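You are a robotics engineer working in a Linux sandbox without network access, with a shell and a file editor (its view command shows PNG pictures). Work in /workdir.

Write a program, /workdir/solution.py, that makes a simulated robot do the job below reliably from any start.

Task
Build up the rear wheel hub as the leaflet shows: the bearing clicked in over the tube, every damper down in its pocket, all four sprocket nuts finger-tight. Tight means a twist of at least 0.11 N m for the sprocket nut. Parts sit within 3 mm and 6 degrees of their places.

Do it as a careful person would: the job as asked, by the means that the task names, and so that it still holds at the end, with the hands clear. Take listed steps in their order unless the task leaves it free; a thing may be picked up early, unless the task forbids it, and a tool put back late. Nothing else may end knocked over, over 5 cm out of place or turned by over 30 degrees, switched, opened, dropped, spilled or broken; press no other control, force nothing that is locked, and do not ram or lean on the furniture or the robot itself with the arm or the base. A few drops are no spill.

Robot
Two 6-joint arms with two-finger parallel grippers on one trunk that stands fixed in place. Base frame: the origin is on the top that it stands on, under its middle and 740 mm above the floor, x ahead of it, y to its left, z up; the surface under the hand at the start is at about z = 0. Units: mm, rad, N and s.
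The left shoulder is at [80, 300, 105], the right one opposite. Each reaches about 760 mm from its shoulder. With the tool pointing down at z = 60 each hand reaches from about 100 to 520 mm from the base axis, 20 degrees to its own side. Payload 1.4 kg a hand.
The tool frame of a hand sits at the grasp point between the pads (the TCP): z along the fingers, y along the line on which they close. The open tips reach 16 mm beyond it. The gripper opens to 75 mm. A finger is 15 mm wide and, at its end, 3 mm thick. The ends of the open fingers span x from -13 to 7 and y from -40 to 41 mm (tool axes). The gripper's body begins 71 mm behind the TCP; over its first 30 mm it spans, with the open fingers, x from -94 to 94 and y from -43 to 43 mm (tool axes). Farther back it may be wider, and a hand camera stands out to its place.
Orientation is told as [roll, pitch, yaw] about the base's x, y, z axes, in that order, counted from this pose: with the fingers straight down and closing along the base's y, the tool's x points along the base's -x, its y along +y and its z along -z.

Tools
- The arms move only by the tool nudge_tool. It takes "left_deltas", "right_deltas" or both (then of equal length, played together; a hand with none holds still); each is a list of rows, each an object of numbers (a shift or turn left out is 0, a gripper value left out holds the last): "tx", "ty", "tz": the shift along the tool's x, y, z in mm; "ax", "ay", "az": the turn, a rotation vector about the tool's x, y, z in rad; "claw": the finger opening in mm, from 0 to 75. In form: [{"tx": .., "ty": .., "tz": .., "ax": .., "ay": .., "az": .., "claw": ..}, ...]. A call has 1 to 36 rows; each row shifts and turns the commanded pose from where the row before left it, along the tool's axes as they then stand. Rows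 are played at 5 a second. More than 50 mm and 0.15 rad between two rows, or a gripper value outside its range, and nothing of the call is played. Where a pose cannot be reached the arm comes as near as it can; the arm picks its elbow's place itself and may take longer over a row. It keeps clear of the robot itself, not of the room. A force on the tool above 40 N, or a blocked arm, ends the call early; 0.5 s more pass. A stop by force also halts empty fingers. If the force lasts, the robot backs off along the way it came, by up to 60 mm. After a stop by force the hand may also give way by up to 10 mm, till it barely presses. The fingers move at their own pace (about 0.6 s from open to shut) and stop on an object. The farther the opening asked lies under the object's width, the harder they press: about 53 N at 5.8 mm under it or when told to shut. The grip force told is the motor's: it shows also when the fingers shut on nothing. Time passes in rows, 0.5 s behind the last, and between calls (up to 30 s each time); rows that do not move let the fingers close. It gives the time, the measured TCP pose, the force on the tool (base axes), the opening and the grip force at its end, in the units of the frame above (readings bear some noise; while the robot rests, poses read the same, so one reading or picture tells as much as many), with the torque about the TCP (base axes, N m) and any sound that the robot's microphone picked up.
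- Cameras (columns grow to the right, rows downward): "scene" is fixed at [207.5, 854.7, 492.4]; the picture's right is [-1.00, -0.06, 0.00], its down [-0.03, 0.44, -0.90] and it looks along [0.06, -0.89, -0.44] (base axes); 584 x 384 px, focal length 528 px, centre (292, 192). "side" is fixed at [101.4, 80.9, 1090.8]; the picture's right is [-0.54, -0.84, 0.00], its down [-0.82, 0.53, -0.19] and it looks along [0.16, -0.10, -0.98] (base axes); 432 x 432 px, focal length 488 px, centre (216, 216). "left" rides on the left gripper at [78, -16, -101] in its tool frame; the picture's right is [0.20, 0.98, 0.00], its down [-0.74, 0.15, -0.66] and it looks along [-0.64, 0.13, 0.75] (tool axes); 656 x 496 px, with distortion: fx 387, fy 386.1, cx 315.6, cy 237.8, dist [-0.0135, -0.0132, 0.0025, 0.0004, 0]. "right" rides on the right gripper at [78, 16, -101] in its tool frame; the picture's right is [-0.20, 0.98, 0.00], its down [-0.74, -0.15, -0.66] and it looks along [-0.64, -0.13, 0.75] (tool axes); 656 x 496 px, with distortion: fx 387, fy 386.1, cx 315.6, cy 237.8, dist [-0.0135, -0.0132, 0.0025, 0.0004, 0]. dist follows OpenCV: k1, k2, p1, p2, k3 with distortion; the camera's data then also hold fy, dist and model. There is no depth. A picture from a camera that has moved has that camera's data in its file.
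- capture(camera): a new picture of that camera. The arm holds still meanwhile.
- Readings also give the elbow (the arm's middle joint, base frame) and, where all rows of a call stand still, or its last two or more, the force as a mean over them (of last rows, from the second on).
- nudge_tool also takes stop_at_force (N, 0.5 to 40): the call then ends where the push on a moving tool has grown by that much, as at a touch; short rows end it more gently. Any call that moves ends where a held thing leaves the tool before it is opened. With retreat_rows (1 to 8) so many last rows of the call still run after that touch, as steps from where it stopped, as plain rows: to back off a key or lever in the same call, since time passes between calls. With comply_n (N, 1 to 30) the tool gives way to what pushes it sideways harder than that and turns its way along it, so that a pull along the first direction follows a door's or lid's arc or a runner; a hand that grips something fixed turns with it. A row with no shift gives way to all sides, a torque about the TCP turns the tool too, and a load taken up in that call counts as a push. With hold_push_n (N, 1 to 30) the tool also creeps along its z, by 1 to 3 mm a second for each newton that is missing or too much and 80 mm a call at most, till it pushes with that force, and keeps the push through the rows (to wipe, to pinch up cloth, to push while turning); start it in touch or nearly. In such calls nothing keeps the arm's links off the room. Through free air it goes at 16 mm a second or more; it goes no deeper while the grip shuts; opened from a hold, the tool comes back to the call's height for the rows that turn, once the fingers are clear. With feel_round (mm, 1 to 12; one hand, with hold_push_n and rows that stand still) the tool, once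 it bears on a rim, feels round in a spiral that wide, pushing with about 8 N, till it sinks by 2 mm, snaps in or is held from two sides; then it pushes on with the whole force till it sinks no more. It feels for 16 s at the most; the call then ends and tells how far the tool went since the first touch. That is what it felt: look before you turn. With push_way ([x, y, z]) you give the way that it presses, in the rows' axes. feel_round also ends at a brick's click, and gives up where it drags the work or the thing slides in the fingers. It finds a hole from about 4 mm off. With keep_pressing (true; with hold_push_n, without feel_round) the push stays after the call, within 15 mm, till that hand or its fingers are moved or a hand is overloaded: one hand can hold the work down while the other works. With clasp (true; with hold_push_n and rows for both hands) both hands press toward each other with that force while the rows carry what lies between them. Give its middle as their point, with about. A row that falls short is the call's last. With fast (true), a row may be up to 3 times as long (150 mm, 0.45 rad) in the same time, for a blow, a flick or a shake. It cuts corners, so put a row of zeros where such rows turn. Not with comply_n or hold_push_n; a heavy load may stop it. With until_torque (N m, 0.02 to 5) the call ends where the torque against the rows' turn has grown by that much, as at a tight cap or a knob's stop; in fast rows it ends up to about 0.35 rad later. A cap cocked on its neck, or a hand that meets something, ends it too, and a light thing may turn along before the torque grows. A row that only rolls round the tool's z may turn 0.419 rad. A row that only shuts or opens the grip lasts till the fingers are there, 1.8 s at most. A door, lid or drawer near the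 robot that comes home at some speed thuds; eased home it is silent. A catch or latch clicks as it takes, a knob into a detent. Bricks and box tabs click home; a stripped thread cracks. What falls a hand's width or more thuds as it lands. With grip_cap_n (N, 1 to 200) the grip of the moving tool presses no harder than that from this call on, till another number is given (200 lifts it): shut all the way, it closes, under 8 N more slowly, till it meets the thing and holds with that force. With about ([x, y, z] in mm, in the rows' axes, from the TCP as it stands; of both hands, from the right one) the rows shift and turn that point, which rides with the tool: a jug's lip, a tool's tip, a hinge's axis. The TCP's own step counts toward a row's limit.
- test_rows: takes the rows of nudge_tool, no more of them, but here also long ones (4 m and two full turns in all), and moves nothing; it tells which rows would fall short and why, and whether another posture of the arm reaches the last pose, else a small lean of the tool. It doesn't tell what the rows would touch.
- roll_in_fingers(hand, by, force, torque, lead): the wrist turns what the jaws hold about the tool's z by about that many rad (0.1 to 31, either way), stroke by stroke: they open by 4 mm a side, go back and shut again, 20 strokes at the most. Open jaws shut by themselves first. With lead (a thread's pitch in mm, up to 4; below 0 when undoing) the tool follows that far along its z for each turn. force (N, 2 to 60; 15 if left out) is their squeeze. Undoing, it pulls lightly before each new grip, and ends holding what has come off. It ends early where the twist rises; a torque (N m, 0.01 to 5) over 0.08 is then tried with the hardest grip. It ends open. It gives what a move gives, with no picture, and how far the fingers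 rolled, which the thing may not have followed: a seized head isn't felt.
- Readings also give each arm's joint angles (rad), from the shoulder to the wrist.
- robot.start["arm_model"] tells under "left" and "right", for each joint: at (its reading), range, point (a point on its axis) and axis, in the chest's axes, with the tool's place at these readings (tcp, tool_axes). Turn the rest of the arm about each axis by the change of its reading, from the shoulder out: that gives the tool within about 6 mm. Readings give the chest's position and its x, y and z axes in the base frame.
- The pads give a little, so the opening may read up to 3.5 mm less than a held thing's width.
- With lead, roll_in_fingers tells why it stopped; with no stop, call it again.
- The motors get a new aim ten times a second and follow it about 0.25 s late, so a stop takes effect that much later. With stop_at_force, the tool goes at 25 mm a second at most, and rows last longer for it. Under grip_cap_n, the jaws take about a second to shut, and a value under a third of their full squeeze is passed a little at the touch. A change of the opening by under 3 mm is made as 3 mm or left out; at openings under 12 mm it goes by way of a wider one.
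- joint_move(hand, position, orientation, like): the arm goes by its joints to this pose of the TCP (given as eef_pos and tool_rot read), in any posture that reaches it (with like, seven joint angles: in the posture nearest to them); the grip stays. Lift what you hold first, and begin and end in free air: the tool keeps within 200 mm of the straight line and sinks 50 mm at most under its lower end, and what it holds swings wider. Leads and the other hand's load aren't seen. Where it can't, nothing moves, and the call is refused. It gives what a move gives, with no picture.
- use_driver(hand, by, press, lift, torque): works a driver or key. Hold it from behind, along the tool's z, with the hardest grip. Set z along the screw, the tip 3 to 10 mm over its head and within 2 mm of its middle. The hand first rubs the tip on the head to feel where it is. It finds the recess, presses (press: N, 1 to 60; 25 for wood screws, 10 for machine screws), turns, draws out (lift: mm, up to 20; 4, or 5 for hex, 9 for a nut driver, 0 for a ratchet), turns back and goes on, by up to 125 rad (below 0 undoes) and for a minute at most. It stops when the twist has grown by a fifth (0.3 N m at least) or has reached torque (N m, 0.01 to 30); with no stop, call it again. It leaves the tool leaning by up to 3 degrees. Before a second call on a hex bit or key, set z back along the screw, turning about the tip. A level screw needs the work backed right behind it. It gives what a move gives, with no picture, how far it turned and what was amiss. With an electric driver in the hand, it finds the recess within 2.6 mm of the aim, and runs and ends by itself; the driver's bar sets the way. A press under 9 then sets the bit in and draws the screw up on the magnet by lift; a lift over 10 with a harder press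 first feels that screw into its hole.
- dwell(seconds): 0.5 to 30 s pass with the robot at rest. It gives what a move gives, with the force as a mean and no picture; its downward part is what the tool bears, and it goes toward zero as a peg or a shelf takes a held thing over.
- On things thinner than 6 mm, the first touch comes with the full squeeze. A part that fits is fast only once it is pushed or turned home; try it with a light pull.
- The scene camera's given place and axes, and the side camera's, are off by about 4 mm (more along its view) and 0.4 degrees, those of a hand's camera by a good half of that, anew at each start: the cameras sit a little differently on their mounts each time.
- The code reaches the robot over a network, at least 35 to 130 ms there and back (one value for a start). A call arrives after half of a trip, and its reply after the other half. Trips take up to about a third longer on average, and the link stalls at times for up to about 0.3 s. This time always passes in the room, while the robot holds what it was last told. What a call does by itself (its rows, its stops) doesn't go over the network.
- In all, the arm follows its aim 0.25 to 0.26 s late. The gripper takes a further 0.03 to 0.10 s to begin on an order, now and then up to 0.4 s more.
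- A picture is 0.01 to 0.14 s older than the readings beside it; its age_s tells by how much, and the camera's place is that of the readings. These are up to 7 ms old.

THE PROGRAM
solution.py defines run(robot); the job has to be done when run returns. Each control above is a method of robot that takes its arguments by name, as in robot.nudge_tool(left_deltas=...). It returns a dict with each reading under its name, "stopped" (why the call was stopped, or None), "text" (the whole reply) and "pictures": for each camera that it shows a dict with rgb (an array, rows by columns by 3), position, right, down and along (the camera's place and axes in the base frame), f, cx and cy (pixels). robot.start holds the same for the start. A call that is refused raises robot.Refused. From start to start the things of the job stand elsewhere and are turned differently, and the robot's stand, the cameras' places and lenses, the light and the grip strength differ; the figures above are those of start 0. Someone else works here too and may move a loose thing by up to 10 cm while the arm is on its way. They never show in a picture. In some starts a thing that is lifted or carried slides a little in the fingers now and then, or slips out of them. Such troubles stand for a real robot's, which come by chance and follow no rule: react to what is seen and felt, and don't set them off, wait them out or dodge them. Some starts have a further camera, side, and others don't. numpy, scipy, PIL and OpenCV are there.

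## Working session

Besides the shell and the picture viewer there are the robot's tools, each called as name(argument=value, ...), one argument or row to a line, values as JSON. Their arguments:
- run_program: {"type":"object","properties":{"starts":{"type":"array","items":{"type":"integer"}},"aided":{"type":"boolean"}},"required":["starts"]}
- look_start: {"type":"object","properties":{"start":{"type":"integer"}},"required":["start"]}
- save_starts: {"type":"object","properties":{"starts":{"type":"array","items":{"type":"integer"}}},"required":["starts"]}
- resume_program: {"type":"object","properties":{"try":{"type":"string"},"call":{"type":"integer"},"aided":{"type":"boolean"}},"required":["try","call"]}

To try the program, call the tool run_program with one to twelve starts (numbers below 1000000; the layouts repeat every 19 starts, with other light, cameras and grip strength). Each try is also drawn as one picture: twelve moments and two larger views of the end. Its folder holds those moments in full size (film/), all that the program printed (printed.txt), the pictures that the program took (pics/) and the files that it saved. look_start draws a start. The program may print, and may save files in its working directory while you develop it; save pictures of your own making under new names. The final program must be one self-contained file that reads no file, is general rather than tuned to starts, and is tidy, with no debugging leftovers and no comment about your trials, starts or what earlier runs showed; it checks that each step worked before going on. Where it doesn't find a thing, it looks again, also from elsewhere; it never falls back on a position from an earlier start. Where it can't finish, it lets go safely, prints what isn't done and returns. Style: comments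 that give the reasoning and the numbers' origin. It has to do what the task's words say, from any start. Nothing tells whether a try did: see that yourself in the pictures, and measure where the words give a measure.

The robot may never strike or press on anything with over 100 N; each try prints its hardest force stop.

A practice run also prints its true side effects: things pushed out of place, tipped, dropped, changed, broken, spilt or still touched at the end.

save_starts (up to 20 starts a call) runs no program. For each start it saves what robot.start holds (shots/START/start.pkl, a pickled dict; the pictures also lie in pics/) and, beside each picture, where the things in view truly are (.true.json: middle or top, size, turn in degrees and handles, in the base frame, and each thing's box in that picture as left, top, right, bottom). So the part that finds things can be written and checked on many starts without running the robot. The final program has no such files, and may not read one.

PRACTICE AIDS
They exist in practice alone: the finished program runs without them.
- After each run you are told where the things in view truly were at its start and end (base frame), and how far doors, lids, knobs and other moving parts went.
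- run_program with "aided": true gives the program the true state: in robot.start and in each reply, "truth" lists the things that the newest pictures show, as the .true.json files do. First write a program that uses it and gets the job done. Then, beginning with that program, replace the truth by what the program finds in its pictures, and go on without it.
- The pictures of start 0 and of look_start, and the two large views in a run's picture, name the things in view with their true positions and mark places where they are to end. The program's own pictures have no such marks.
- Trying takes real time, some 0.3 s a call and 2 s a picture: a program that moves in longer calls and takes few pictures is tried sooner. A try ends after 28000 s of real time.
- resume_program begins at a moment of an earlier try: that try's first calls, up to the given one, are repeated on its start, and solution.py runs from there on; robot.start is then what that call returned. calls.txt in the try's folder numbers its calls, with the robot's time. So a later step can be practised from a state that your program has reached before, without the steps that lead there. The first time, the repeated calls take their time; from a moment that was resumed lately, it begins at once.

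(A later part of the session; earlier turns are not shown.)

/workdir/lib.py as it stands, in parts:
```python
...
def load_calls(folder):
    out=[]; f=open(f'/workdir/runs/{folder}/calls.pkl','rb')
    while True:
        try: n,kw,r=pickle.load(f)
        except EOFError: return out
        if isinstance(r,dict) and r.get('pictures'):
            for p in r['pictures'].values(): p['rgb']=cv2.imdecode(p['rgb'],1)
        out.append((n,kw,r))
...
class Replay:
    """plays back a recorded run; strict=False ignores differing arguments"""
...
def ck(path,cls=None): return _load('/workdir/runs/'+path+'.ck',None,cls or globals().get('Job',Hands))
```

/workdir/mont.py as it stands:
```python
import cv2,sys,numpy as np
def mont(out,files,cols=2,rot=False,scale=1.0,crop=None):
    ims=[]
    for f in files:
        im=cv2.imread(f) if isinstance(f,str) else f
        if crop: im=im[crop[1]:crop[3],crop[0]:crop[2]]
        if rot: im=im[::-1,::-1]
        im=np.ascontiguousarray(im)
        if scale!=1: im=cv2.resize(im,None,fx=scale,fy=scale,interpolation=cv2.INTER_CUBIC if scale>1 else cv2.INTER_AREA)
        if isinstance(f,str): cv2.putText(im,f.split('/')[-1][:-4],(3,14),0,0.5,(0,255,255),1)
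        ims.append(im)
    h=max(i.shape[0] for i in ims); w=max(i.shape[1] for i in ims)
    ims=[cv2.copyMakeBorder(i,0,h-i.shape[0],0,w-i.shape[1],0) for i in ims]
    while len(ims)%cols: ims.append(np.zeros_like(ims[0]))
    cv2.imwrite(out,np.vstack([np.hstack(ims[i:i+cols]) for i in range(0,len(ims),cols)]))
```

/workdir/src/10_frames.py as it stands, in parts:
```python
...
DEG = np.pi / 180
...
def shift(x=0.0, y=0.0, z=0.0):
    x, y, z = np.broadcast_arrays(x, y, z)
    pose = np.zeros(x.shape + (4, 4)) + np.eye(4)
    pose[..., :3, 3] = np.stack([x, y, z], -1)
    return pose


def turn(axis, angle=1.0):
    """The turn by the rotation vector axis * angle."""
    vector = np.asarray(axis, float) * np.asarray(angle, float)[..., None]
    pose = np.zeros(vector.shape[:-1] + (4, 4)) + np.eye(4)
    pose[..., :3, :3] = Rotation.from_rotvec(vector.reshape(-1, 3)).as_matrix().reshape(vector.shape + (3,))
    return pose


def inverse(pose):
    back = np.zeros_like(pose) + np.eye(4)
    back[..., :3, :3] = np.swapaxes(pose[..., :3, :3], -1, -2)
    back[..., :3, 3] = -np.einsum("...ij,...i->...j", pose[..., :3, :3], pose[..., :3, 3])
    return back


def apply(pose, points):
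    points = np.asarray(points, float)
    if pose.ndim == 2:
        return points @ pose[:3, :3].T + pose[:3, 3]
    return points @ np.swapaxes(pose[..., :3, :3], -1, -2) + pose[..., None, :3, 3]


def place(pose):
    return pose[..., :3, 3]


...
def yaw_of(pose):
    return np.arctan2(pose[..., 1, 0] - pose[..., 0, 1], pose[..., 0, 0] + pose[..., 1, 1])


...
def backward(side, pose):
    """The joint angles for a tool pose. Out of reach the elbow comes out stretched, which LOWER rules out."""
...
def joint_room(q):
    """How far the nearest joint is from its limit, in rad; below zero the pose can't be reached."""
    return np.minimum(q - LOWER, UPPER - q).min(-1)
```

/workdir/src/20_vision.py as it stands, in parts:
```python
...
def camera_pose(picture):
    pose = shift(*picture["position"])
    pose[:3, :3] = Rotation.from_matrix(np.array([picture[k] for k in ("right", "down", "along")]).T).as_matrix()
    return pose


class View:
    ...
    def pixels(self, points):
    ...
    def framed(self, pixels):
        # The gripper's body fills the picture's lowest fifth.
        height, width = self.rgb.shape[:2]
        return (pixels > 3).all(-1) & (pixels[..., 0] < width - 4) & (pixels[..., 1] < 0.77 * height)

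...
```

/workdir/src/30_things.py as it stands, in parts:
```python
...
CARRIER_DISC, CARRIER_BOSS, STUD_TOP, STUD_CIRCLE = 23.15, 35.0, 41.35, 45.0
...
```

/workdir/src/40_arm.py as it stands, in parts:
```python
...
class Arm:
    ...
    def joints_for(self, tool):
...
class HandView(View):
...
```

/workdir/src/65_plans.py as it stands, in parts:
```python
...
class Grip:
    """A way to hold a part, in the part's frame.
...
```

```bash
cd /workdir; cat src/70_hands.py; cat dev/record.py dev/e4.py dev/e5.py dev/e3.py; cat lib.py; cat ov.py last.sh
```

```text
# ---------------------------------------------------------------- looking, taking and putting

# Joint angles of the right arm from which its camera covers its half of the table; mirrored for the left.
SURVEY = np.array([[-0.1, -0.2, 1.76, 1.4, -0.42, 1.86], [0.12, -0.46, 1.98, 1.41, -0.45, 1.93],
                   [0.06, -0.33, 1.89, 1.41, 0.46, -1.03], [0.64, 0.39, 1.14, 1.12, 0.47, -1.77],
                   [0.71, 0.24, 1.29, 1.32, 0.45, -1.88], [0.0, -0.74, 1.97, 1.41, 0.17, -1.19],
                   [-0.35, -0.55, 2.02, 1.41, 0.46, -1.76]])
PARK = np.array([-0.35, -0.55, 1.9, 1.4, 0, 0])
FLEX = 0.3  # the joints give 2.2 N/mm and the links 7 N/mm: for each mm of lag that is read, the links bend by this


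class Trouble(Exception):
    """Something didn't go as planned; the step begins again with a new look."""


def own(arm, q):
    return q * [-arm.side, 1, 1, 1, -arm.side, -arm.side]


def in_axes(pose, spread):
    """The covariance in world axes of six deviations about and along a pose's own axes."""
    axes = np.kron(np.eye(2), pose[:3, :3])
    return axes @ np.diag(np.square(spread)) @ axes.T


class Hands:
    def __init__(self, robot):
        self.robot, self.room = robot, Room()
        self.arms = [Arm(robot, "right"), Arm(robot, "left")]
        self.planner = Planner(self.room, self.arms)
        self.assembly = []  # the hub and what is on it

    # ---- going about

    def travel(self, arm, goal, opening=None):
        for other in self.arms:
            if other is not arm:
                self.park(other)
        self.go(arm, goal, opening)

    def go(self, arm, goal, opening=None):
        for corners in self.room.routes(arm, goal, max(arm.opening, opening or 0)):
            path = arm.filled(corners)
            if arm.can_play(path):
                arm.trim = np.zeros(6)
                arm.play(np.vstack([path, goal]), None if opening is None else {max(0, len(path) - 3): opening})
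                return
        raise Trouble("the %s hand has no clear way" % arm.name)

    def park(self, arm):
        if np.abs(arm.goal - own(arm, PARK)).max() > 0.05:
            self.go(arm, own(arm, PARK))

    # ---- seeing

    def survey(self):
        views = []
        for arm in self.arms:
            arm.play(arm.filled([own(arm, PARK)]))
        for arm in self.arms:
            pictures = []
            for q in own(arm, SURVEY):
                arm.play(arm.filled([q]))
                pictures.append(arm.look())
            arm.play(arm.filled([own(arm, PARK)]))
            arm.fingers, share = find_fingers(arm, [view.picture for view in pictures])
            note("fingers", share)
            views += pictures
        self.calibration = Calibration(self.arms)
        landmarks = calibrate(self.calibration, views)
        self.board, self.hub, self.carrier, self.sprocket = (landmarks[kind] for kind in (BOARD, HUB, CARRIER, SPROCKET))
        self.mat, self.assembly, self.views = self.hub.pose, [self.hub], views
        self.room.things += landmarks.values()
        self.room.things.append(find_leaflet([view.behind([self.hub, self.carrier, self.sprocket]) for view in views], self.board))
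        missing = [TUBE, BEARING, COLLAR] + [DAMPER, NUT] * 4
        self.room.things += find_parts(views, self.board, self.mat, self.room.besides(self.board), missing)
        note([(thing.kind.name, thing.middle.round()) for thing in self.room.things])

    def screens(self, *these):
        return self.room.besides(self.board, *these)

    def see_part(self, part, view):
        """Brings a loose part's pose up to date from a close view."""
        view.behind(self.screens(part))
        kind, before = part.kind, part.pose
        if kind in FEET:
            fit = Fit(kind.shape, slid(kind.shape, part.pose, view, 10, 1.5)[1], [view], [0.003, 0.003, 0.05, 5, 5, 1.0], (4, 3, 2, 2), levelled(part.pose, FEET[kind]))
            part.pose = fit.pose
            note("  see", kind.name, fit.share, fit.count, difference(part.pose, before))
            return
        seen = Sighting(kind, slid(kind.shape, part.pose, view, 12, 1.5)[1], part.flat, [view])
        note("  see", kind.name, round(seen.score), round(seen.contrast, 2), seen.sure, difference(seen.pose, before), "z", seen.pose[2, 3])
        if not seen.sure:
            raise Trouble("the %s isn't where it was" % kind.name)
        part.pose = seen.pose

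    def see_held(self, arm, view):
        part = arm.held
        view.behind([])
        expected = view.tool @ arm.hold
        start = slid(part.kind.shape, expected, view, 8, 1.0, level=False)[1]
        fit = Fit(part.kind.shape, start, [view], in_axes(view.tool, [0.02, 0.05, 0.05, 2, 0.6, 0.7]), (4, 3, 2, 2), expected)
        note("  held", part.kind.name, round(fit.share, 2), round(fit.count), np.round(evidence(part.kind.shape, fit.pose, view), 2), difference(inverse(view.tool) @ fit.pose, arm.hold) * [57, 57, 57, 1, 1, 1])
        part.pose, arm.hold = fit.pose, inverse(view.tool) @ fit.pose
        note("view", view, part)

    def fit_base(self, base, view, flex=0.0):
        """Where a thing of the assembly shows. flex: how far the arm is bent up by a touch, unread."""
        above = self.assembly[self.assembly.index(base) + 1:]
        view.behind([thing for thing in self.screens(*self.assembly) + above])
        expected = shift(z=-flex) @ levelled(base.pose, base.level)
        start = slid(base.kind.shape, shift(z=-flex) @ base.pose, view, 8, 1.0)[1]
        give = 0.003 + 0.008 * flex
        fit = Fit(base.kind.shape, start, [view], [give, give, 0.03, 3, 3, 0.7 + flex], (4, 3, 2, 2), expected)
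        note("  base", base.kind.name, round(fit.share, 2), round(fit.count), difference(fit.pose, levelled(base.pose, base.level)) * [57, 57, 57, 1, 1, 1])
        note("view", view, Thing(base.kind, fit.pose))
        return fit

    def see_base(self, base, view):
        change = rigid(self.fit_base(base, view).pose @ inverse(base.pose))
        for thing in self.assembly:
            thing.pose = change @ thing.pose

    # ---- taking

    def take(self, part, plan):
        arm, grip = plan.arm, plan.grip
        part.pose, hold = part.pose @ plan.symmetry, inverse(grip.tool)
        hover = arm.joints_for(part.pose @ inverse(hold) @ shift(z=-HOVER))
        wide = self.room.clearance(arm, hover, OPEN) > 5
        self.travel(arm, hover, OPEN if wide else grip.opening)
        self.see_part(part, arm.look())
        tool = part.pose @ inverse(hold)
        path = arm.line(tool @ shift(z=-HOVER / 2))
        arm.play(np.vstack([path] + [path[-1:]] * 2), {0: grip.opening})
        arm.settle(0.8)
        arm.glide(tool, 5.0)
        arm.settle(0.8)
        before = arm.tool
        arm.set_claw(0)
        note("  took", part.kind.name, arm.opening, arm.reply[arm.name + "_gripper_force"], difference(arm.tool, tool), difference(arm.tool, before))
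        arm.held, arm.hold = part, inverse(before) @ part.pose
        arm.hold = shift(y=place(hold)[1] - place(arm.hold)[1]) @ arm.hold
        arm.glide(tool @ shift(z=-HOVER), 8.0)
        note("  lifted", arm.opening, difference(arm.tool, arm.wanted))

    def let_go(self, arm, opening):
        part = arm.held
        part.pose, arm.held = arm.tool @ arm.hold, None
        arm.set_claw(opening)

    # ---- putting

    def tool_over(self, arm, plan, height):
        """The tool's pose that holds the part so high over its mouth."""
        return plan.seat.base.pose @ shift(z=height) @ plan.end @ inverse(arm.hold)

    def watch(self, arm, base):
        view = arm.look()
        self.see_held(arm, view)
        self.see_base(base, view)

    def standing(self, arm, plan):
        """The step from the mouth to where the held part is, while it may be touching."""
        view = arm.look()
        self.see_held(arm, view)
        lag = max(place(arm.tool)[2] - place(arm.wanted)[2], 0)
        base = self.fit_base(plan.seat.base, view, FLEX * lag).pose
        step = difference(arm.held.pose, base @ plan.end)
        note("   stands", step * [57, 57, 57, 1, 1, 1], "lag", difference(arm.tool, arm.wanted)[3:], arm.reply[arm.name + "_contact_force"])
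        return step

    def twist(self, arm, axis, most):
        """Turned to and fro on a rim, a round part rolls toward the hole's middle."""
        angles = most * np.array([1, 2, 3, 2, 1, 0, -1, -2, -3, -2, -1, 0]) / 3
        path = arm.joints_for(shift(*axis) @ turn(Z, angles) @ shift(*-axis) @ arm.wanted)
        arm.play(path[joint_room(path) > 0.02])

    def enter(self, arm, plan):
        """Each move ends up to a millimetre off, more than most seats allow. So it pecks, looks and corrects."""
        seat = plan.seat
        self.travel(arm, lifted(arm.joints_for(self.tool_over(arm, plan, OVER_MOUTH)), 0.05))
        self.watch(arm, seat.base)
        arm.play(np.vstack([arm.line(self.tool_over(arm, plan, OVER_MOUTH))[-1:], arm.joints_for(self.tool_over(arm, plan, 3.0))]))
        self.watch(arm, seat.base)
        aim = shift(*difference(arm.wanted, arm.tool)[3:5]) @ self.tool_over(arm, plan, 0)
        probe = min(seat.entry, 6.0)
        for attempt in range(10):
            heights = np.r_[[4.0] if attempt else [], 2.5, 2.5, np.linspace(0.5, -probe, 4)]
            arm.play(arm.joints_for(shift(z=heights) @ aim))
            step = self.standing(arm, plan)
            if step[5] > -0.5 * probe and np.linalg.norm(step[3:5]) < 2.5:
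                self.twist(arm, place(arm.held.pose), seat.twist)
                step = self.standing(arm, plan)
            if step[5] < -0.5 * probe:
                if seat.entry == probe:
                    return
                arm.glide(shift(z=probe - seat.entry) @ arm.wanted, 3.0)
                step = self.standing(arm, plan)
                if step[5] < 3 - seat.entry:
                    return
            arm.glide(shift(z=2.5) @ aim, 5.0)
            aim = shift(*-0.8 * step[3:5]) @ aim
        raise Trouble("the %s doesn't go in" % arm.held.kind.name)

    def withdraw(self, arm, plan):
        arm.glide(shift(z=plan.seat.entry + OVER_MOUTH) @ arm.wanted, 6.0)
        arm.play(arm.filled([lifted(arm.goal, 0.08)]), {0: OPEN})


# ---- development only: records every call and reply
import pickle as _pickle, sys as _sys, time as _time, traceback as _traceback, io as _io, os as _os
_run = run
class _Recorder:
    def __init__(s, robot):
        s.robot, s.Refused, s.start = robot, robot.Refused, robot.start
        s.file = open('calls.pkl', 'wb'); s.n = 0; s.dump('start', {}, robot.start)
    def dump(s, name, kw, r):
        if isinstance(r, dict) and r.get('pictures'):
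            r = dict(r, pictures={k: dict(p, rgb=cv2.imencode('.png', p['rgb'])[1]) for k, p in r['pictures'].items() if k in ('left', 'right')})
        _pickle.dump((name, kw, r), s.file); s.file.flush()
    def __getattr__(s, name):
        def call(**kw):
            s.n += 1
            try: r = getattr(s.robot, name)(**kw)
            except s.Refused as e:
                s.dump(name, kw, 'REFUSED ' + str(e)); raise
            s.dump(name, kw, r)
            extra = [l for l in r['text'].split('\n') if l and not l.startswith(('left_', 'right_', 'chest', 'time_s', 'every row', 'left joints', 'right joints'))]
            if extra and name != 'capture': note('    >', name, ' / '.join(extra)[:400])
            return r
        return call
class _P(_pickle.Pickler):
    def persistent_id(s, o):
        if isinstance(o, Kind): return ('kind', o.name)
        if type(o).__name__ in ('_Recorder', 'Replay'): return ('robot', 0)
        if isinstance(o, type) and globals().get(o.__name__) is o and o.__module__ == Kind.__module__: return ('class', o.__name__)
        if isinstance(o, HandView):
            return ('view', o.arm.name, o.joints, o.finger_solids, dict(o.picture, rgb=cv2.imencode('.png', o.picture['rgb'])[1].tobytes()), id(o))
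def _save(job, name):
    with open(name + '.ck', 'wb') as f: _P(f).dump((_rec.n, job.__dict__))
    note('checkpoint', name)
def _load(path, robot, cls):
    views = {}
    class U(_pickle.Unpickler):
        def persistent_load(s, p):
            if p[0] == 'kind': return globals()[p[1].upper()]
            if p[0] == 'robot': return robot
            if p[0] == 'class': return globals()[p[1]]
            if p[5] not in views:
                v = HandView.__new__(HandView); pic = dict(p[4], rgb=cv2.imdecode(np.frombuffer(p[4]['rgb'], np.uint8), 1))
                View.__init__(v, pic, None); v.arm, v.joints, v.finger_solids, v.picture = p[1], p[2], p[3], pic; views[p[5]] = v
            return views[p[5]]
    n, d = U(open(path, 'rb')).load(); job = cls.__new__(cls); job.__dict__.update(d)
    if robot is not None: robot.n = n
    for v in views.values(): v.arm = [a for a in job.arms if a.name == v.arm][0]; v.behind([])
    return job
_shots = {}
def _view(view, thing):
    sc = 2; key = _rec.n
    im = _shots.get(key)
    if im is None: _shots.clear(); im = _shots[key] = cv2.resize(view.rgb[:, :, ::-1], None, fx=sc, fy=sc, interpolation=cv2.INTER_CUBIC)
    E = carried(thing.pose, view.edges_of(thing.kind.shape, thing.pose))
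    for u in (view.pixels(E[:, :3]) + .5) * sc - .5 if len(E) else []:
        cv2.circle(im, (int(u[0] * 16), int(u[1] * 16)), 14, (0, 255, 0) if thing.kind in FEET else (0, 0, 255), -1, cv2.LINE_AA, 4)
    cv2.imwrite('o%04d.jpg' % key, im[:780][::-1, ::-1], [cv2.IMWRITE_JPEG_QUALITY, 88])
def run(robot):
    global note, _rec
    _rec = rec = _Recorder(robot); log = open('log.txt', 'w'); t0 = _time.time()
    np.set_printoptions(suppress=True, linewidth=250, precision=2, legacy='1.25')
    def note(*a):
        if str(a[0]) == 'view': return _view(*a[1:])
        if str(a[0]) == 'save': return _save(*a[1:])
        print('[%d %ds]' % (rec.n, _time.time() - t0), *[round(x, 2) if isinstance(x, float) else x for x in a], file=log, flush=True)
    try: _run(rec)
    except Exception:
        note(_traceback.format_exc()); print(_traceback.format_exc()[-120:])
    note('end')
def rnd(z): return shift(z=z) @ turn(Z, np.arange(24) * 15 * DEG)
def four(z): return shift(z=z) @ turn(Z, np.arange(4) * 90 * DEG)
FINE_GRIPS[NUT] = [Grip((0, 0, 8.5), 0, 4, 0, 12.8)]
def run(robot):
    H = _load('/workdir/runs/021_start2/sprocket_in.ck', robot, Hands)
    of = lambda k: [t for t in H.room.things if t.kind is k and t not in H.assembly]
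    H.carrier.level += 1; H.sprocket.level += 1
    note([(t.kind.name, t.middle.round(1)) for t in H.room.things])
    best = []
    for part in of(NUT):
        for k in range(4):
            seat = Seat(H.sprocket, shift(*STUDS[k] + [0, 0, STUD_TOP - CARRIER_DISC]) @ rnd(0), 6, 12, 20)
            plans = H.planner.direct(part, seat)
            if plans:
                note(part.middle.round(), k, apply(H.sprocket.pose, STUDS[k]).round(), plans[0].arm.name, plans[0].cost)
                best.append((plans[0].cost, len(best), part, plans[0]))
    _, _, part, plan = min(best); arm = plan.arm; seat = plan.seat
    H.take(part, plan); H.see_held(arm, arm.look())
    H.travel(arm, lifted(arm.joints_for(H.tool_over(arm, plan, OVER_MOUTH)), 0.05))
    H.watch(arm, seat.base)
    arm.play(np.vstack([arm.line(H.tool_over(arm, plan, OVER_MOUTH))[-1:], arm.joints_for(H.tool_over(arm, plan, 3.0))]))
    H.watch(arm, seat.base)
    H.plan = plan; note('save', H, 'nut_over')
    aim = shift(*difference(arm.wanted, arm.tool)[3:5]) @ H.tool_over(arm, plan, 0)
    for attempt in range(3):
        heights = np.r_[[4.0] if attempt else [], 2.5, 2.5, np.linspace(0.5, -5, 4)]
        arm.play(arm.joints_for(shift(z=heights) @ aim))
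        step = H.standing(arm, plan)
        note('save', H, 'nut_on%d' % attempt)
        if np.linalg.norm(step[3:5]) < 0.6: break
        arm.glide(shift(z=2.5) @ aim, 5.0)
        aim = shift(*-0.8 * step[3:5]) @ aim
def run(robot):
    H = _load('/workdir/runs/032_start2/collar_deep.ck', robot, Hands)
    plan = H.plan; arm = plan.arm; seat = plan.seat
    for k in range(4):
        arm.glide(shift(z=-3.5) @ arm.wanted, 2.0); H.standing(arm, plan)
    arm.glide(shift(z=16) @ arm.wanted, 3.0)
    H.let_go(arm, 30); H.withdraw(arm, plan)
    arm.play(arm.filled([own(arm, np.array([0.55, 0.3, 1.35, 0.95, 0.0, 0.0]))]))
    cv2.imwrite('leaflet.png', arm.look().rgb[::-1, ::-1, ::-1])
def rnd(z): return shift(z=z) @ turn(Z, np.arange(24) * 15 * DEG)
def four(z): return shift(z=z) @ turn(Z, np.arange(4) * 90 * DEG)
def run(robot):
    H = _load('/workdir/runs/020_start2/carrier_taken.ck', robot, Hands)
    of = lambda k: [t for t in H.room.things if t.kind is k and t not in H.assembly]
    arm = H.arms[1]; part = H.carrier; seat = Seat(H.hub, four(68), 14, 15, 3)
    q = arm.joints_for(H.hub.pose @ seat.mouths @ inverse(arm.hold))
    plan = Plan(0, arm, None, None, seat.mouths[(joint_room(q) - .03 * abs(q[:, 5])).argmax()], seat)
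    H.enter(arm, plan); H.let_go(arm, 58); H.withdraw(arm, plan)
    part.pose = H.hub.pose @ shift(z=-15) @ plan.end; part.level = MAT_TOP + 53; H.assembly.append(part)
    v = arm.look(); H.see_base(part, v); note('save', H, 'carrier_in')
    part = H.sprocket; seat = Seat(H.carrier, four(STUD_TOP), 16, 18.2, 1.5)
    plan = H.planner.direct(part, seat)[0]; arm = plan.arm
    note('PLAN', part.kind.name, arm.name, plan.grip.lean / DEG, plan.cost, plan.grip.tool)
    H.take(part, plan); H.see_held(arm, arm.look()); note('save', H, 'sprocket_taken')
    H.enter(arm, plan); H.let_go(arm, 54); H.withdraw(arm, plan)
    part.pose = H.carrier.pose @ shift(z=-18.2) @ plan.end; part.level = H.carrier.level + CARRIER_DISC; H.assembly.append(part)
    v = arm.look(); H.see_base(part, v); note('save', H, 'sprocket_in')
# dev: loads all src parts into this namespace
import glob,pickle,json,time
for _f in sorted(glob.glob('/workdir/src/[1-9]*.py')): exec(compile(open(_f).read(),_f,'exec'))
np.set_printoptions(suppress=True,linewidth=200,precision=2)
from mont import mont
def tool_of(p,R):
    T=shift(*p); T[:3,:3]=R; return T
def dots(v,edges,sc=2,col=(0,255,0),im=None,gm=1):
    if im is None: im=cv2.resize((255*(v.rgb[:,:,::-1]/255)**gm).astype(np.uint8),None,fx=sc,fy=sc,interpolation=cv2.INTER_CUBIC)
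    if len(edges):
      for u in (v.pixels(edges[:,:3])+.5)*sc-.5:
        if abs(u).max()<5000: cv2.circle(im,(int(round(u[0]*16)),int(round(u[1]*16))),12,col,-1,cv2.LINE_AA,4)
    return im
def overlay(v,shape,pose,sc=2,col=(0,255,0),im=None,gm=1): return dots(v,carried(pose,v.edges_of(shape,pose)),sc,col,im,gm)
def around(v,im,p,sc,half):
    u=(v.pixels(np.array(p,float))*sc).astype(int); h=int(half*sc); b=cv2.copyMakeBorder(im,3000,3000,3000,3000,0) if (u<h).any() or u[0]+h>im.shape[1] or u[1]+h>im.shape[0] else None
    if b is not None: u=np.clip(u,-2000,3000)+3000; im=b
    return im[u[1]-h:u[1]+h,u[0]-h:u[0]+h].copy()
def shape_ba(make,g0,items,spread,reaches,gsd):
    """items: list of [views, pose, expected]; refines shared shape parameters g and poses"""
    g=np.array(g0,float); P6=np.diag(np.array(spread,float)**-2.)
    for reach in reaches:
        H=np.diag(np.array(gsd,float)**-2.); b=H@(g-g0); keep=[]; shares=[]
        for it in items:
            views,pose,exp=it[:3]; A=P6.copy(); bx=P6@difference(pose,exp); B=np.zeros((6,len(g)))
            for v in views:
                full=make(g,v); eye=apply(inverse(pose),place(v.pose)); E=v.edges_of(full,pose)
                if len(E)<3: continue
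                d=np.linalg.norm(E[:,None,:3]-full.edges[None,:,:3],axis=2) if len(full.inner)==0 else np.linalg.norm(E[:,None,:3]-np.vstack([full.edges,full.inner])[None,:,:3],axis=2)
                idx=d.argmin(1); ok=d.min(1)<1e-6; E=E[ok]; idx=idx[ok]
                px,n,found=v.match(carried(pose,E),reach); f=Fit.__new__(Fit); f.pose=pose
                e,J=f.linearised(v,E[found,:3],px[found],n[found]); w=1/(1+(e/max(.5,reach/4))**2); shares.append(np.exp(-e**2).sum()/len(E))
                Jg=[]
                for j in range(len(g)):
                    s2=make(g+np.eye(len(g))[j]*.01,v); Jg.append((f.linearised(v,np.vstack([s2.edges,s2.inner])[idx][found,:3],px[found],n[found])[0]-e)/.01)
                Jg=np.array(Jg).T; A+=J.T@(J*w[:,None]); bx+=J.T@(w*e); B+=J.T@(Jg*w[:,None]); H+=Jg.T@(Jg*w[:,None]); b+=Jg.T@(w*e)
            Ai=np.linalg.inv(A); H-=B.T@Ai@B; b-=B.T@Ai@bx; keep.append((Ai,B,bx))
        dg=-np.linalg.solve(H,b); g=g+dg
        for it,(Ai,B,bx) in zip(items,keep): it[1]=moved(it[1],-Ai@(bx+B@dg))
    print('share',np.mean(shares).round(2),np.min(shares).round(2),g)
    return g
def load_calls(folder):
    out=[]; f=open(f'/workdir/runs/{folder}/calls.pkl','rb')
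    while True:
        try: n,kw,r=pickle.load(f)
        except EOFError: return out
        if isinstance(r,dict) and r.get('pictures'):
            for p in r['pictures'].values(): p['rgb']=cv2.imdecode(p['rgb'],1)
        out.append((n,kw,r))
class EndOfReplay(BaseException): pass
class Replay:
    """plays back a recorded run; strict=False ignores differing arguments"""
    class Refused(Exception): pass
    def __init__(s,folder,strict=False):
        s.calls=load_calls(folder); s.start=s.calls[0][2]; s.n=0; s.strict=strict
    def __getattr__(s,name):
        def call(**kw):
            if s.n+1>=len(s.calls) or s.calls[s.n+1][0]!=name: raise EndOfReplay(s.n)
            s.n+=1; r=s.calls[s.n][2]
            if isinstance(r,str): raise s.Refused(r)
            return r
        return call
def survey_views(folder):
    R=Replay(folder); arms={k:Arm(R,k) for k in ('left','right')}; views=[]; truth={}
    for n,kw,r in R.calls:
        for t in (r.get('truth') or []) if isinstance(r,dict) else []: truth[(t['name'],tuple(t['centre']))]=t
        if n=='capture':
            a=arms[kw['camera']]; R.calls[R.n+1:R.n+1]=[]; p=r['pictures'][a.name]
            a.joints=backward(a.side,camera_pose(p)@inverse(a.mount)); views.append(HandView(a,p))
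    return R,list(arms.values()),views,list(truth.values())
def note(*a): print(*a)
NAMES={'black rubber damper':'damper','sprocket nut':'nut','long distance tube':'tube','sprocket carrier':'carrier','gold sprocket':'sprocket','short black axle collar':'collar','orange wheel bearing':'bearing','rear wheel hub':'hub','hub parts board':'board'}
def calibrated(s):
    R,arms,views,truth=survey_views(f'007_start{s}')
    A,P=pickle.load(open(f'/workdir/runs/007_start{s}/cal.pkl','rb'))
    for a,(e,f) in zip(arms,A): a.errors,a.fingers=e,f
    L={k:Thing(k,P[k.name]) for k in (BOARD,HUB,CARRIER,SPROCKET)}
    b=[t for t in truth if 'board' in t['name']][0]['centre']; W=L[BOARD].pose@shift(-b[0],-b[1],0)
    T=[(NAMES[t['name']],apply(W,t['centre']),t) for t in truth if NAMES.get(t['name']) in ('damper','nut','tube','collar','bearing')]
    for v in views: v.behind([L[HUB],L[CARRIER],L[SPROCKET]])
    return arms,views,L,T,W
def bench_for(s):
    """room with the parts found in a recorded survey (cached)"""
    import os
    arms,views,L,T,W=calibrated(s); board=L[BOARD]; room=Room()
    room.things+=[board,L[HUB],L[CARRIER],L[SPROCKET],find_leaflet(views,board)]
    f=f'/workdir/runs/007_start{s}/parts.pkl'
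    if not os.path.exists(f):
        F=find_parts(views,board,L[HUB].pose,room.besides(board),[TUBE,BEARING,COLLAR]+[DAMPER,NUT]*4)
        pickle.dump([(p.kind.name,p.pose) for p in F],open(f,'wb'))
    K={k.name:k for k in RESTS}; parts=[Thing(K[n],p) for n,p in pickle.load(open(f,'rb'))]
    room.things+=parts
    return arms,room,L,parts
_note=note
def run(robot): pass
exec(open('/workdir/dev/record.py').read())
def ck(path,cls=None): return _load('/workdir/runs/'+path+'.ck',None,cls or globals().get('Job',Hands))
import sys,glob
from mont import mont
d=sys.argv[1]; d=glob.glob(f'/workdir/runs/{d}*')[0]; fs=[f'{d}/o{int(n):04d}.jpg' for n in sys.argv[2:]]
mont('/workdir/v/a.png',fs,cols=2 if len(fs)<5 else 3,crop=(330,150,1030,780),scale=1.0 if len(fs)<5 else 0.75)
d=$(ls -d /workdir/runs/0*_start* | grep -v pkl | tail -1); echo $d; cut -c1-${1:-230} $d/log.txt
```

```bash
cd /workdir; cat > t14.py <<'E'
from lib import *
import collections
def span(arm,grip,mouth):
    yaws=np.arange(120)*3*DEG
    tools=shift(z=[[-12.5],[6]])@mouth@turn(Z,-yaws)@grip.tool
    ok=(joint_room(arm.joints_for(tools)).min(0)>0.03)
    best=run=0
    for o in np.r_[ok,ok]:
        run=run+1 if o else 0; best=max(best,run)
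    return max(best-1,0)*3
cal=[]
for s in (23,24,25,26,27,29,31,34,35,37):
    R=Replay.__new__(Replay); f=open(f'/workdir/runs/007_start{s}/calls.pkl','rb'); R.start=pickle.load(f)[2]
    arms=[Arm(R,'left'),Arm(R,'right')]
    A,P=pickle.load(open(f'/workdir/runs/007_start{s}/cal.pkl','rb'))
    for a,(e,ff) in zip(arms,A): a.errors,a.fingers=e,ff
    cal.append(arms)
    print(s,[np.round(a.errors[6:12]/DEG,1) for a in arms])
for hub in ((315,-90),(315,-40),(315,10),(315,60),(315,160),(265,-40),(415,0)):
    for lean in (-16,-8,0,8,16):
        g=Grip((0,0,8.5),0,4,lean,12.8); res=[]
        for arms in cal:
            for a in range(0,360,45):
                m=shift(hub[0]+45*np.cos(a*DEG),hub[1]+45*np.sin(a*DEG),14+54+STUD_TOP)
                res.append(max(span(arm,g,m) for arm in arms))
        print(hub,lean,np.percentile(res,[0,10,25,50,90]))
E
python3 t14.py
```

```text
23 [array([ 0.6, -0.2,  0.5,  1.6, -0.5,  2.1]), array([ 1.1, -0.6, -0.3, -2.4, -0.8, -0.8])]
24 [array([-0.6, -0.2,  0.5,  0.1,  0.6,  2. ]), array([ 1.3, -0.3,  0.2,  1.3, -3.3,  5. ])]
25 [array([-1.3, -0.4, -0.7, -3.4, -1.3,  1.5]), array([-0.6, -0.6,  0. ,  2.4, -2.1, -0.3])]
26 [array([-0.4, -0.4,  0.5, -0.8, -1.5, -0.4]), array([-1. , -0.1,  0.1,  3.4,  3.3, -2.3])]
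27 [array([ 0.9, -0.4,  0.5,  1.8, -1.2,  0.1]), array([ 1.2, -0.4,  0.7, -2.7, -1.4,  1.5])]
29 [array([ 0.7, -0.3,  0.6,  2. , -2.2,  6.8]), array([ 0.7, -0.5,  0.3, -1.3, -1.2, -0.8])]
31 [array([ 0.2, -0.9,  0.4,  2.4,  3. , -5.7]), array([ 1.5, -0.9, -0.4, -2.6, -0.7, -1.6])]
34 [array([-0.5, -0. ,  0.1,  3.2,  2.1,  2.1]), array([ 0.5, -0.1, -0.5,  3.4,  0.3, -2.3])]
35 [array([ 0.1, -0.2, -0.1,  0.7, -1.3,  0.9]), array([ 0.6, -0.1, -0.1, -0.1, -1.6,  0.4])]
37 [array([-0.2, -0.2,  0.2, -3.8, -1.5, -1.4]), array([-0.1, -1. ,  0.9, -2.6, -0.7,  0.2])]
(315, -90) -16 [168. 180. 192. 207. 225.]
(315, -90) -8 [171.  198.  232.5 234.  237. ]
(315, -90) 0 [ 30.    56.7   95.25 243.   246.  ]
(315, -90) 8 [ 33.   39.   48.   63.  102.3]
(315, -90) 16 [33.  39.  45.  51.  69.3]
(315, -40) -16 [153.   164.7  179.25 193.5  225.  ]
(315, -40) -8 [120.   152.4  203.25 234.   237.  ]
(315, -40) 0 [  0.   21.   45.   85.5 243. ]
(315, -40) 8 [24.  30.  39.  49.5 75. ]
(315, -40) 16 [30. 33. 39. 45. 57.]
(315, 10) -16 [135.  159.  174.  192.  216.3]
(315, 10) -8 [  0.  140.4 186.  231.  234. ]
(315, 10) 0 [  0.   17.7  42.   79.5 243. ]
(315, 10) 8 [15.   27.   38.25 48.   69.  ]
(315, 10) 16 [24.  30.  36.  42.  54.3]
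(315, 60) -16 [153. 177. 186. 201. 225.]
(315, 60) -8 [108.   194.4  221.25 234.   237.  ]
(315, 60) 0 [  0.   41.7  63.  240.  243. ]
(315, 60) 8 [21.  36.  42.  55.5 93. ]
(315, 60) 16 [27. 36. 42. 48. 66.]
(315, 160) -16 [189.  200.7 213.  225.  225. ]
(315, 160) -8 [219. 234. 234. 237. 237.]
(315, 160) 0 [ 84. 243. 243. 246. 249.]
(315, 160) 8 [ 48.    60.    74.25  91.5  258.  ]
(315, 160) 16 [42.  50.7 57.  66.  87. ]
(265, -40) -16 [180. 189. 201. 210. 225.]
(265, -40) -8 [192. 222. 234. 234. 237.]
(265, -40) 0 [ 51.  69. 240. 243. 246.]
(265, -40) 8 [39.  45.  54.  66.  99.3]
(265, -40) 16 [36.  42.  48.  54.  66.3]
(415, 0) -16 [  0.     0.    71.25 132.   159.6 ]
(415, 0) -8 [  0.    0.    0.    0.  127.8]
(415, 0) 0 [ 0.   0.   0.   0.  21.3]
(415, 0) 8 [ 0.   0.   0.  13.5 30. ]
(415, 0) 16 [ 0.  6. 12. 21. 33.]
```

```bash
cd /workdir; grep -h "  see \|  held\|  base" runs/019*/log.txt runs/020*/log.txt runs/021*/log.txt runs/03[0-4]*/log.txt | cut -c1-130 | awk '{k=$3" "$4; if (c[k]++<7) print}' ; grep -h "> " runs/0[1-3]*/log.txt | cut -d'>' -f2- | sed 's/[0-9.-]\+/N/g' | sort | uniq -c | sort -rn | cut -c1-260 | head -20; cat t6.py; python3 - <<'E'
from mont import mont
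mont('/workdir/v/a.png',['/workdir/start0/pics/000_side.png','/workdir/start0/pics/000_scene.png'],cols=2,scale=1.6)
E
```

```text
[181 10s]   see damper 322 0.88 True [-0.01 -0.    0.   -3.43  1.4   1.13] z 12.88
[193 34s]   held damper 0.59 97 [245.02   0.75] [ 0.83 -0.35  1.37 -0.12 -0.13  0.3 ]
[193 34s]   base hub 0.79 108 [-0.02 -0.04 -0.16  1.09 -1.12  0.02]
[195 38s]   held damper 0.62 106 [257.83   0.77] [ 0.21  0.12  0.04  0.05 -0.02 -0.07]
[195 38s]   base hub 0.83 121 [-0.07 -0.07  0.15 -0.16 -0.27  0.47]
[197 43s]   held damper 0.48 80 [149.61   0.61] [-0.94  0.86  0.33  1.    0.45 -0.15]
[197 43s]   base hub 0.82 127 [-0.12 -0.11 -0.04  0.7  -0.06  0.8 ]
[199 46s]   held damper 0.53 88 [167.55   0.64] [ 0.76 -1.2  -0.52 -1.37 -0.39  0.45]
[199 46s]   base hub 0.8 125 [-0.08 -0.06 -0.03 -0.03 -0.01  0.94]
[203 52s]   base hub 0.84 153 [ 0.01 -0.06  0.08 -0.66  0.55  0.81]
[206 59s]   see damper 273 0.91 True [-0.   -0.    0.   -2.77  1.43 -0.76] z 12.19
[216 76s]   held damper 0.67 75 [180.51   0.77] [ 0.14 -0.42 -1.06 -2.02 -0.21  0.4 ]
[216 76s]   base hub 0.8 128 [ 0.11 -0.07 -0.17  0.56  0.95  0.35]
[218 80s]   held damper 0.69 77 [144.17   0.7 ] [-0.13  0.05 -0.08 -0.14  0.06  0.23]
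[218 80s]   base hub 0.77 114 [ 0.   -0.09 -0.17  0.11 -0.06  0.22]
[220 85s]   held damper 0.56 63 [120.23   0.64] [-0.29  0.2  -0.57  0.36 -0.14 -0.52]
[229 8s]   see damper 209 0.8 True [-0.    0.   -0.    0.37  1.54  0.63] z 13.72
[250 56s]   see damper 229 0.79 True [ 0.   -0.    0.01 -0.97  1.86  0.03] z 12.95
[277 126s]   see carrier 0.79 128.15 [-0.   -0.   -0.    0.17 -0.34  0.17]
[285 141s]   held carrier 0.74 107 [418.64   0.77] [ 0.25 -0.16  0.04  0.05  0.25 -0.36]
[288 150s]   held carrier 0.74 108 [394.54   0.75] [ 0.04  0.14 -0.16  0.11 -0.02 -0.12]
[288 8s]   held carrier 0.72 105 [389.26   0.74] [ 0.1   0.16 -0.07  0.13 -0.09 -0.08]
[290 11s]   held carrier 0.73 106 [372.09   0.73] [-0.05  0.04 -0.12 -0.02  0.09  0.08]
[292 16s]   held carrier 0.73 105 [364.76   0.72] [-0.01 -0.05  0.14 -0.04 -0.    0.03]
[294 24s]   held carrier 0.74 107 [368.34   0.72] [ 0.03  0.04 -0.05  0.03 -0.01 -0.05]
[298 30s]   base carrier 0.78 121 [-0.19  0.08 -0.35 -0.3   0.27  1.28]
[301 38s]   see sprocket 0.95 147.37 [-0.    0.   -0.   -0.76 -0.79 -0.85]
[307 54s]   held sprocket 0.28 27 [-7.52  0.39] [-0.48  1.06  0.28  0.48 -0.43  0.97]
[310 65s]   held sprocket 0.35 34 [26.5   0.44] [ 0.35  2.12 -0.74  3.96 -0.23  0.59]
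[310 65s]   base carrier 0.69 36 [-0.02 -0.    0.06  1.97 -0.44  0.42]
[312 69s]   held sprocket 0.41 40 [29.71  0.45] [-0.16  0.9   0.08 -1.06 -0.02  0.44]
[312 70s]   base carrier 0.73 29 [ 0.   -0.01 -0.    0.1  -0.74  0.16]
[314 78s]   held sprocket 0.86 84 [239.28   0.78] [ 0.32  0.44  0.58 -3.03  0.78  1.57]
[314 78s]   base carrier 0.81 29 [-0.05 -0.11  0.   -0.09  1.25 -0.52]
[317 91s]   held sprocket 0.89 87 [246.51   0.79] [-0.04  0.3   0.07 -0.31  0.12  0.72]
[317 91s]   base carrier 0.79 31 [-0.11  0.17 -0.   -1.19  1.72  0.48]
[320 103s]   held sprocket 0.89 87 [251.3   0.8] [-0.04 -0.39  0.01 -0.16  0.   -0.  ]
[320 103s]   base carrier 0.78 32 [-0.24 -0.17 -0.   -1.66  2.1   0.69]
[322 117s]   held sprocket 0.91 89 [244.57   0.79] [-0.01  0.23  0.03 -0.   -0.    0.15]
[322 117s]   base carrier 0.79 33 [-0.31 -0.27  0.   -1.91  1.74  0.56]
[331 139s]   base sprocket 0.7 111 [-0.15 -0.08 -0.54 -2.08  0.93  1.65]
[378 3s]   base wheel 0.7 135 [ 0.04  0.12 -0.47 -0.38 -1.12  1.59]
[381 45s]   base wheel 0.69 134 [-0.01  0.12  0.8   0.14  0.85  1.71]
[384 87s]   base wheel 0.7 136 [0.03 0.09 0.09 0.4  0.51 1.4 ]
[387 128s]   base wheel 0.71 138 [-0.03  0.08 -0.02 -0.1  -0.04  1.42]
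[389 152s]   base wheel 0.68 132 [-0.01  0.08  0.3  -0.3  -0.    1.17]
[391 184s]   base wheel 0.66 128 [-0.02  0.13 -0.15 -0.15  0.25  1.39]
[394 77s]   base wheel 0.76 126 [-0.01  0.05  0.27 -0.85 -0.57  1.17]
[401 23s]   see collar 134 0.9 True [-0.    0.   -0.    2.37  0.06  0.61] z 11.93
[407 36s]   held collar 0.87 62 [114.     0.89] [-0.12  0.16  0.03 -0.42 -0.23 -0.94]
[410 45s]   held collar 0.84 60 [119.61   0.92] [-0.24 -0.15  0.07  0.05  0.14 -0.2 ]
[412 48s]   held collar 0.71 52 [93.72  0.8 ] [ 0.09 -0.1  -0.02  0.05  0.   -0.11]
[414 53s]   held collar 0.59 44 [83.35  0.76] [-0.15 -1.64  0.05 -1.2  -0.03  0.78]
[416 58s]   held collar 0.58 43 [57.56  0.65] [ 0.2   0.24 -0.05 -0.05 -0.12  0.25]
[418 62s]   held collar 0.63 47 [79.2   0.74] [-0.1  -0.04  0.03 -0.17  0.02  0.21]
[420 69s]   held collar 0.5 37 [55.26  0.64] [-0.18  0.49  0.04  0.24  0.09 -0.07]
      4  roll_in_fingers fingers rolled: N / strokes: N / stopped: the jaws are shut, and hold nothing
      2  roll_in_fingers fingers rolled: N / strokes: N / stopped: the grip shut on nothing
      2  nudge_tool stops so far: N, the hardest at N N / stopped in row N (left hand): the force on the tool passed its limit at N N (the readings are from after the stop); the commanded pose is now the measured one
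      2  nudge_tool stops so far: N, the hardest at N N
      2  nudge_tool left hand out of reach, approached as far as the arm can: row N (row N: joint N at its end (N is at the shoulder); short by N mm and N rad)
      1  roll_in_fingers fingers rolled: N / strokes: N / stopped: the arm has no room for the strokes
      1  nudge_tool the left tool went since the first touch: [N, N, N]
      1  nudge_tool stopped in row N (left hand): the torque grew by the amount asked; the commanded pose is now the measured one
      1  nudge_tool heard: snap
from lib import *
import sys
def note(*a): pass
import lib; lib.note=note
def show(p,part): 
    T=part.pose@p.symmetry@p.grip.tool
    return '%s lean %d cost %.1f pick-tilt %d'%(p.arm.name,round(p.grip.lean/DEG),p.cost,180-tilt_of(T)/DEG)+('' if p.seat else ' -> %s tilt %d'%(apply(p.end,part.kind.middle).round(),tilt_of(p.end)/DEG))
for s in sys.argv[1:]:
    arms,room,L,parts=bench_for(s); P=Planner(room,arms); hub,car,spr=L[HUB],L[CARRIER],L[SPROCKET]
    print('==',s,int(s)%19,place(hub.pose).round())
    rnd=lambda z:shift(z=z)@turn(Z,np.arange(24)*15*DEG); four=lambda z:shift(z=z)@turn(Z,np.arange(4)*90*DEG)
    def go(part,seat,home):
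        t=time.time(); d=P.direct(part,seat); out=show(d[0],part) if d else '-'
        if not d or d[0].cost>6:
            if part.kind in RESTS: r=P.relayed(part,seat,L[BOARD]); out+=' | relay '+(show(r[0],part) if r else 'NONE')
        print('  ',part.kind.name,part.middle.round(),int(tilt_of(part.pose)/DEG),out,'%.0fs'%(time.time()-t)); part.pose=home
    of=lambda k:[p for p in parts if p.kind is k]
    for p in of(TUBE): go(p,Seat(hub,rnd(SEAT_FLOOR),16,44),hub.pose@shift(z=12))
    for p in of(BEARING): go(p,Seat(hub,rnd(BOSS_TOP+4),3,9.7),hub.pose@shift(z=56))
    for k,p in enumerate(of(DAMPER)): go(p,Seat(hub,four(70)[k:],6,22),hub.pose@four(48)[k])
    go(car,Seat(hub,four(70),14,15),hub.pose@shift(z=55))
    go(spr,Seat(car,four(STUD_TOP),16,18),car.pose@shift(z=23.15))
    for k,p in enumerate(of(NUT)): go(p,Seat(car,shift(*STUDS[k]+[0,0,STUD_TOP])@rnd(0),12,12),car.pose@shift(*STUDS[k]+[0,0,29]))
    for p in of(COLLAR): go(p,Seat(car,rnd(35.2),9,12),car.pose@shift(z=25))
```

View /workdir/v/a.png

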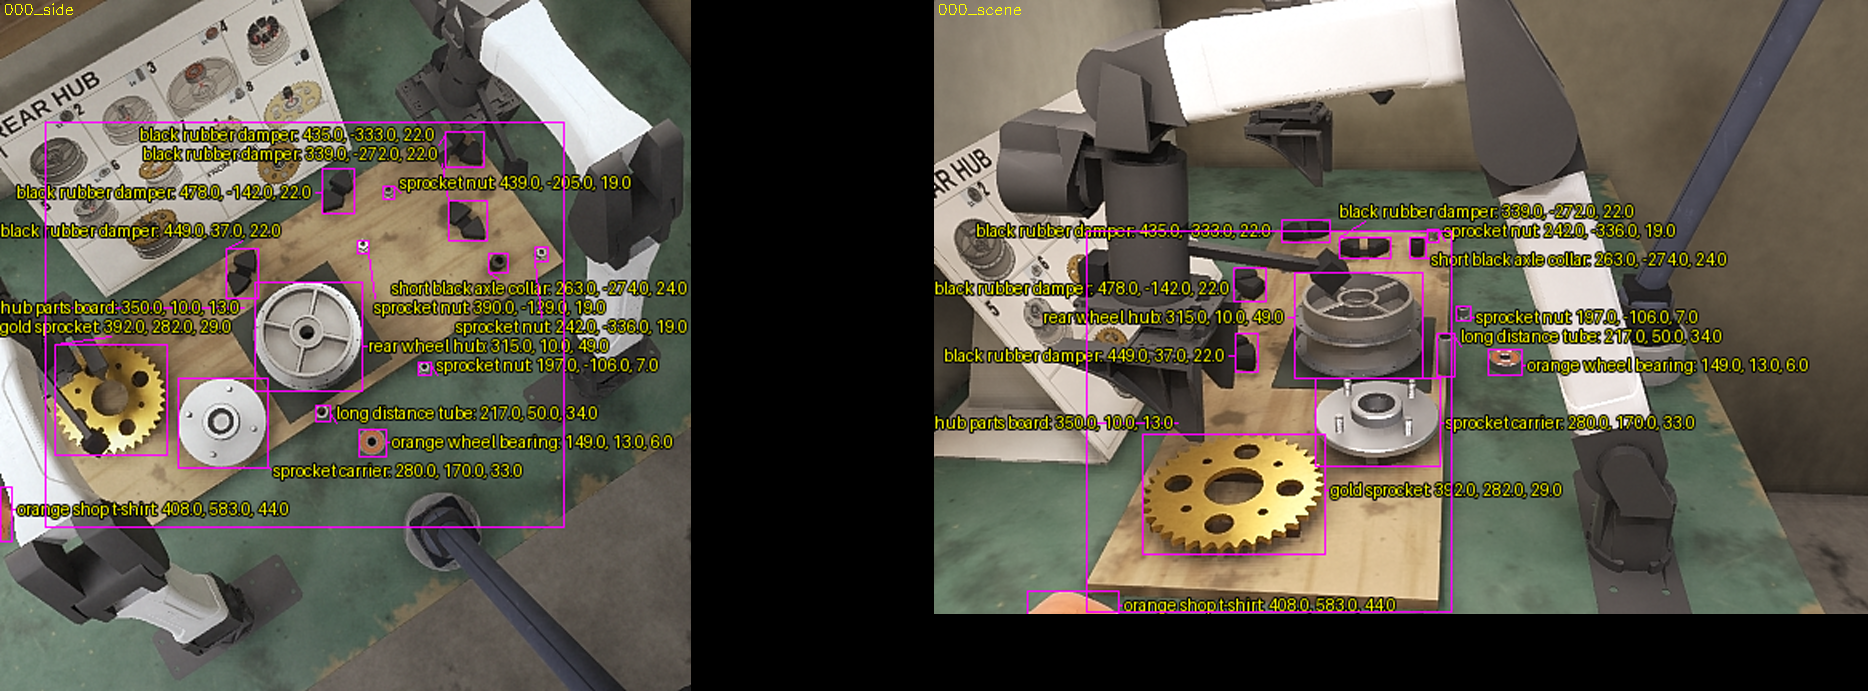

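```bash
cd /workdir; cat > t15.py <<'E'
from lib import *
H=ck('020_start2/carrier_taken')
print(H.board.pose, H.sprocket.pose)
for run in ('021_start2','032_start2'):
    C=load_calls(run); out=[]
    for n,kw,r in C:
        if n=='capture':
            a=[a for a in H.arms if a.name==kw['camera']][0]; p=r['pictures'][a.name]
            a.joints=backward(a.side,camera_pose(p)@inverse(a.mount)); a.opening=75; v=HandView(a,p)
            g=np.stack(np.meshgrid(np.arange(100,-100,-.5),np.arange(100,-100,-.5),indexing='ij'),-1)
            P=apply(shift(*place(H.sprocket.pose))@turn(Z,yaw_of(H.board.pose)),np.concatenate([g,0*g[...,:1]],-1))
            sh=v.framed(v.pixels(P)).mean()
            if sh>.6: out.append(cv2.remap(v.rgb[:,:,::-1].copy(),v.pixels(P).astype(np.float32),None,1))
    print(run,len(out))
    if out:
        cv2.imwrite('v/a.png',np.hstack(out[::max(1,len(out)//4)][:4])); break
E
python3 t15.py
```

```text
[[  1.    -0.     0.   351.12]
 [  0.     1.     0.    63.54]
 [  0.     0.     1.     0.  ]
 [  0.     0.     0.     1.  ]] [[  1.    -0.     0.   392.41]
 [  0.     1.     0.   335.69]
 [  0.     0.     1.    26.  ]
 [  0.     0.     0.     1.  ]]
021_start2 2
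```

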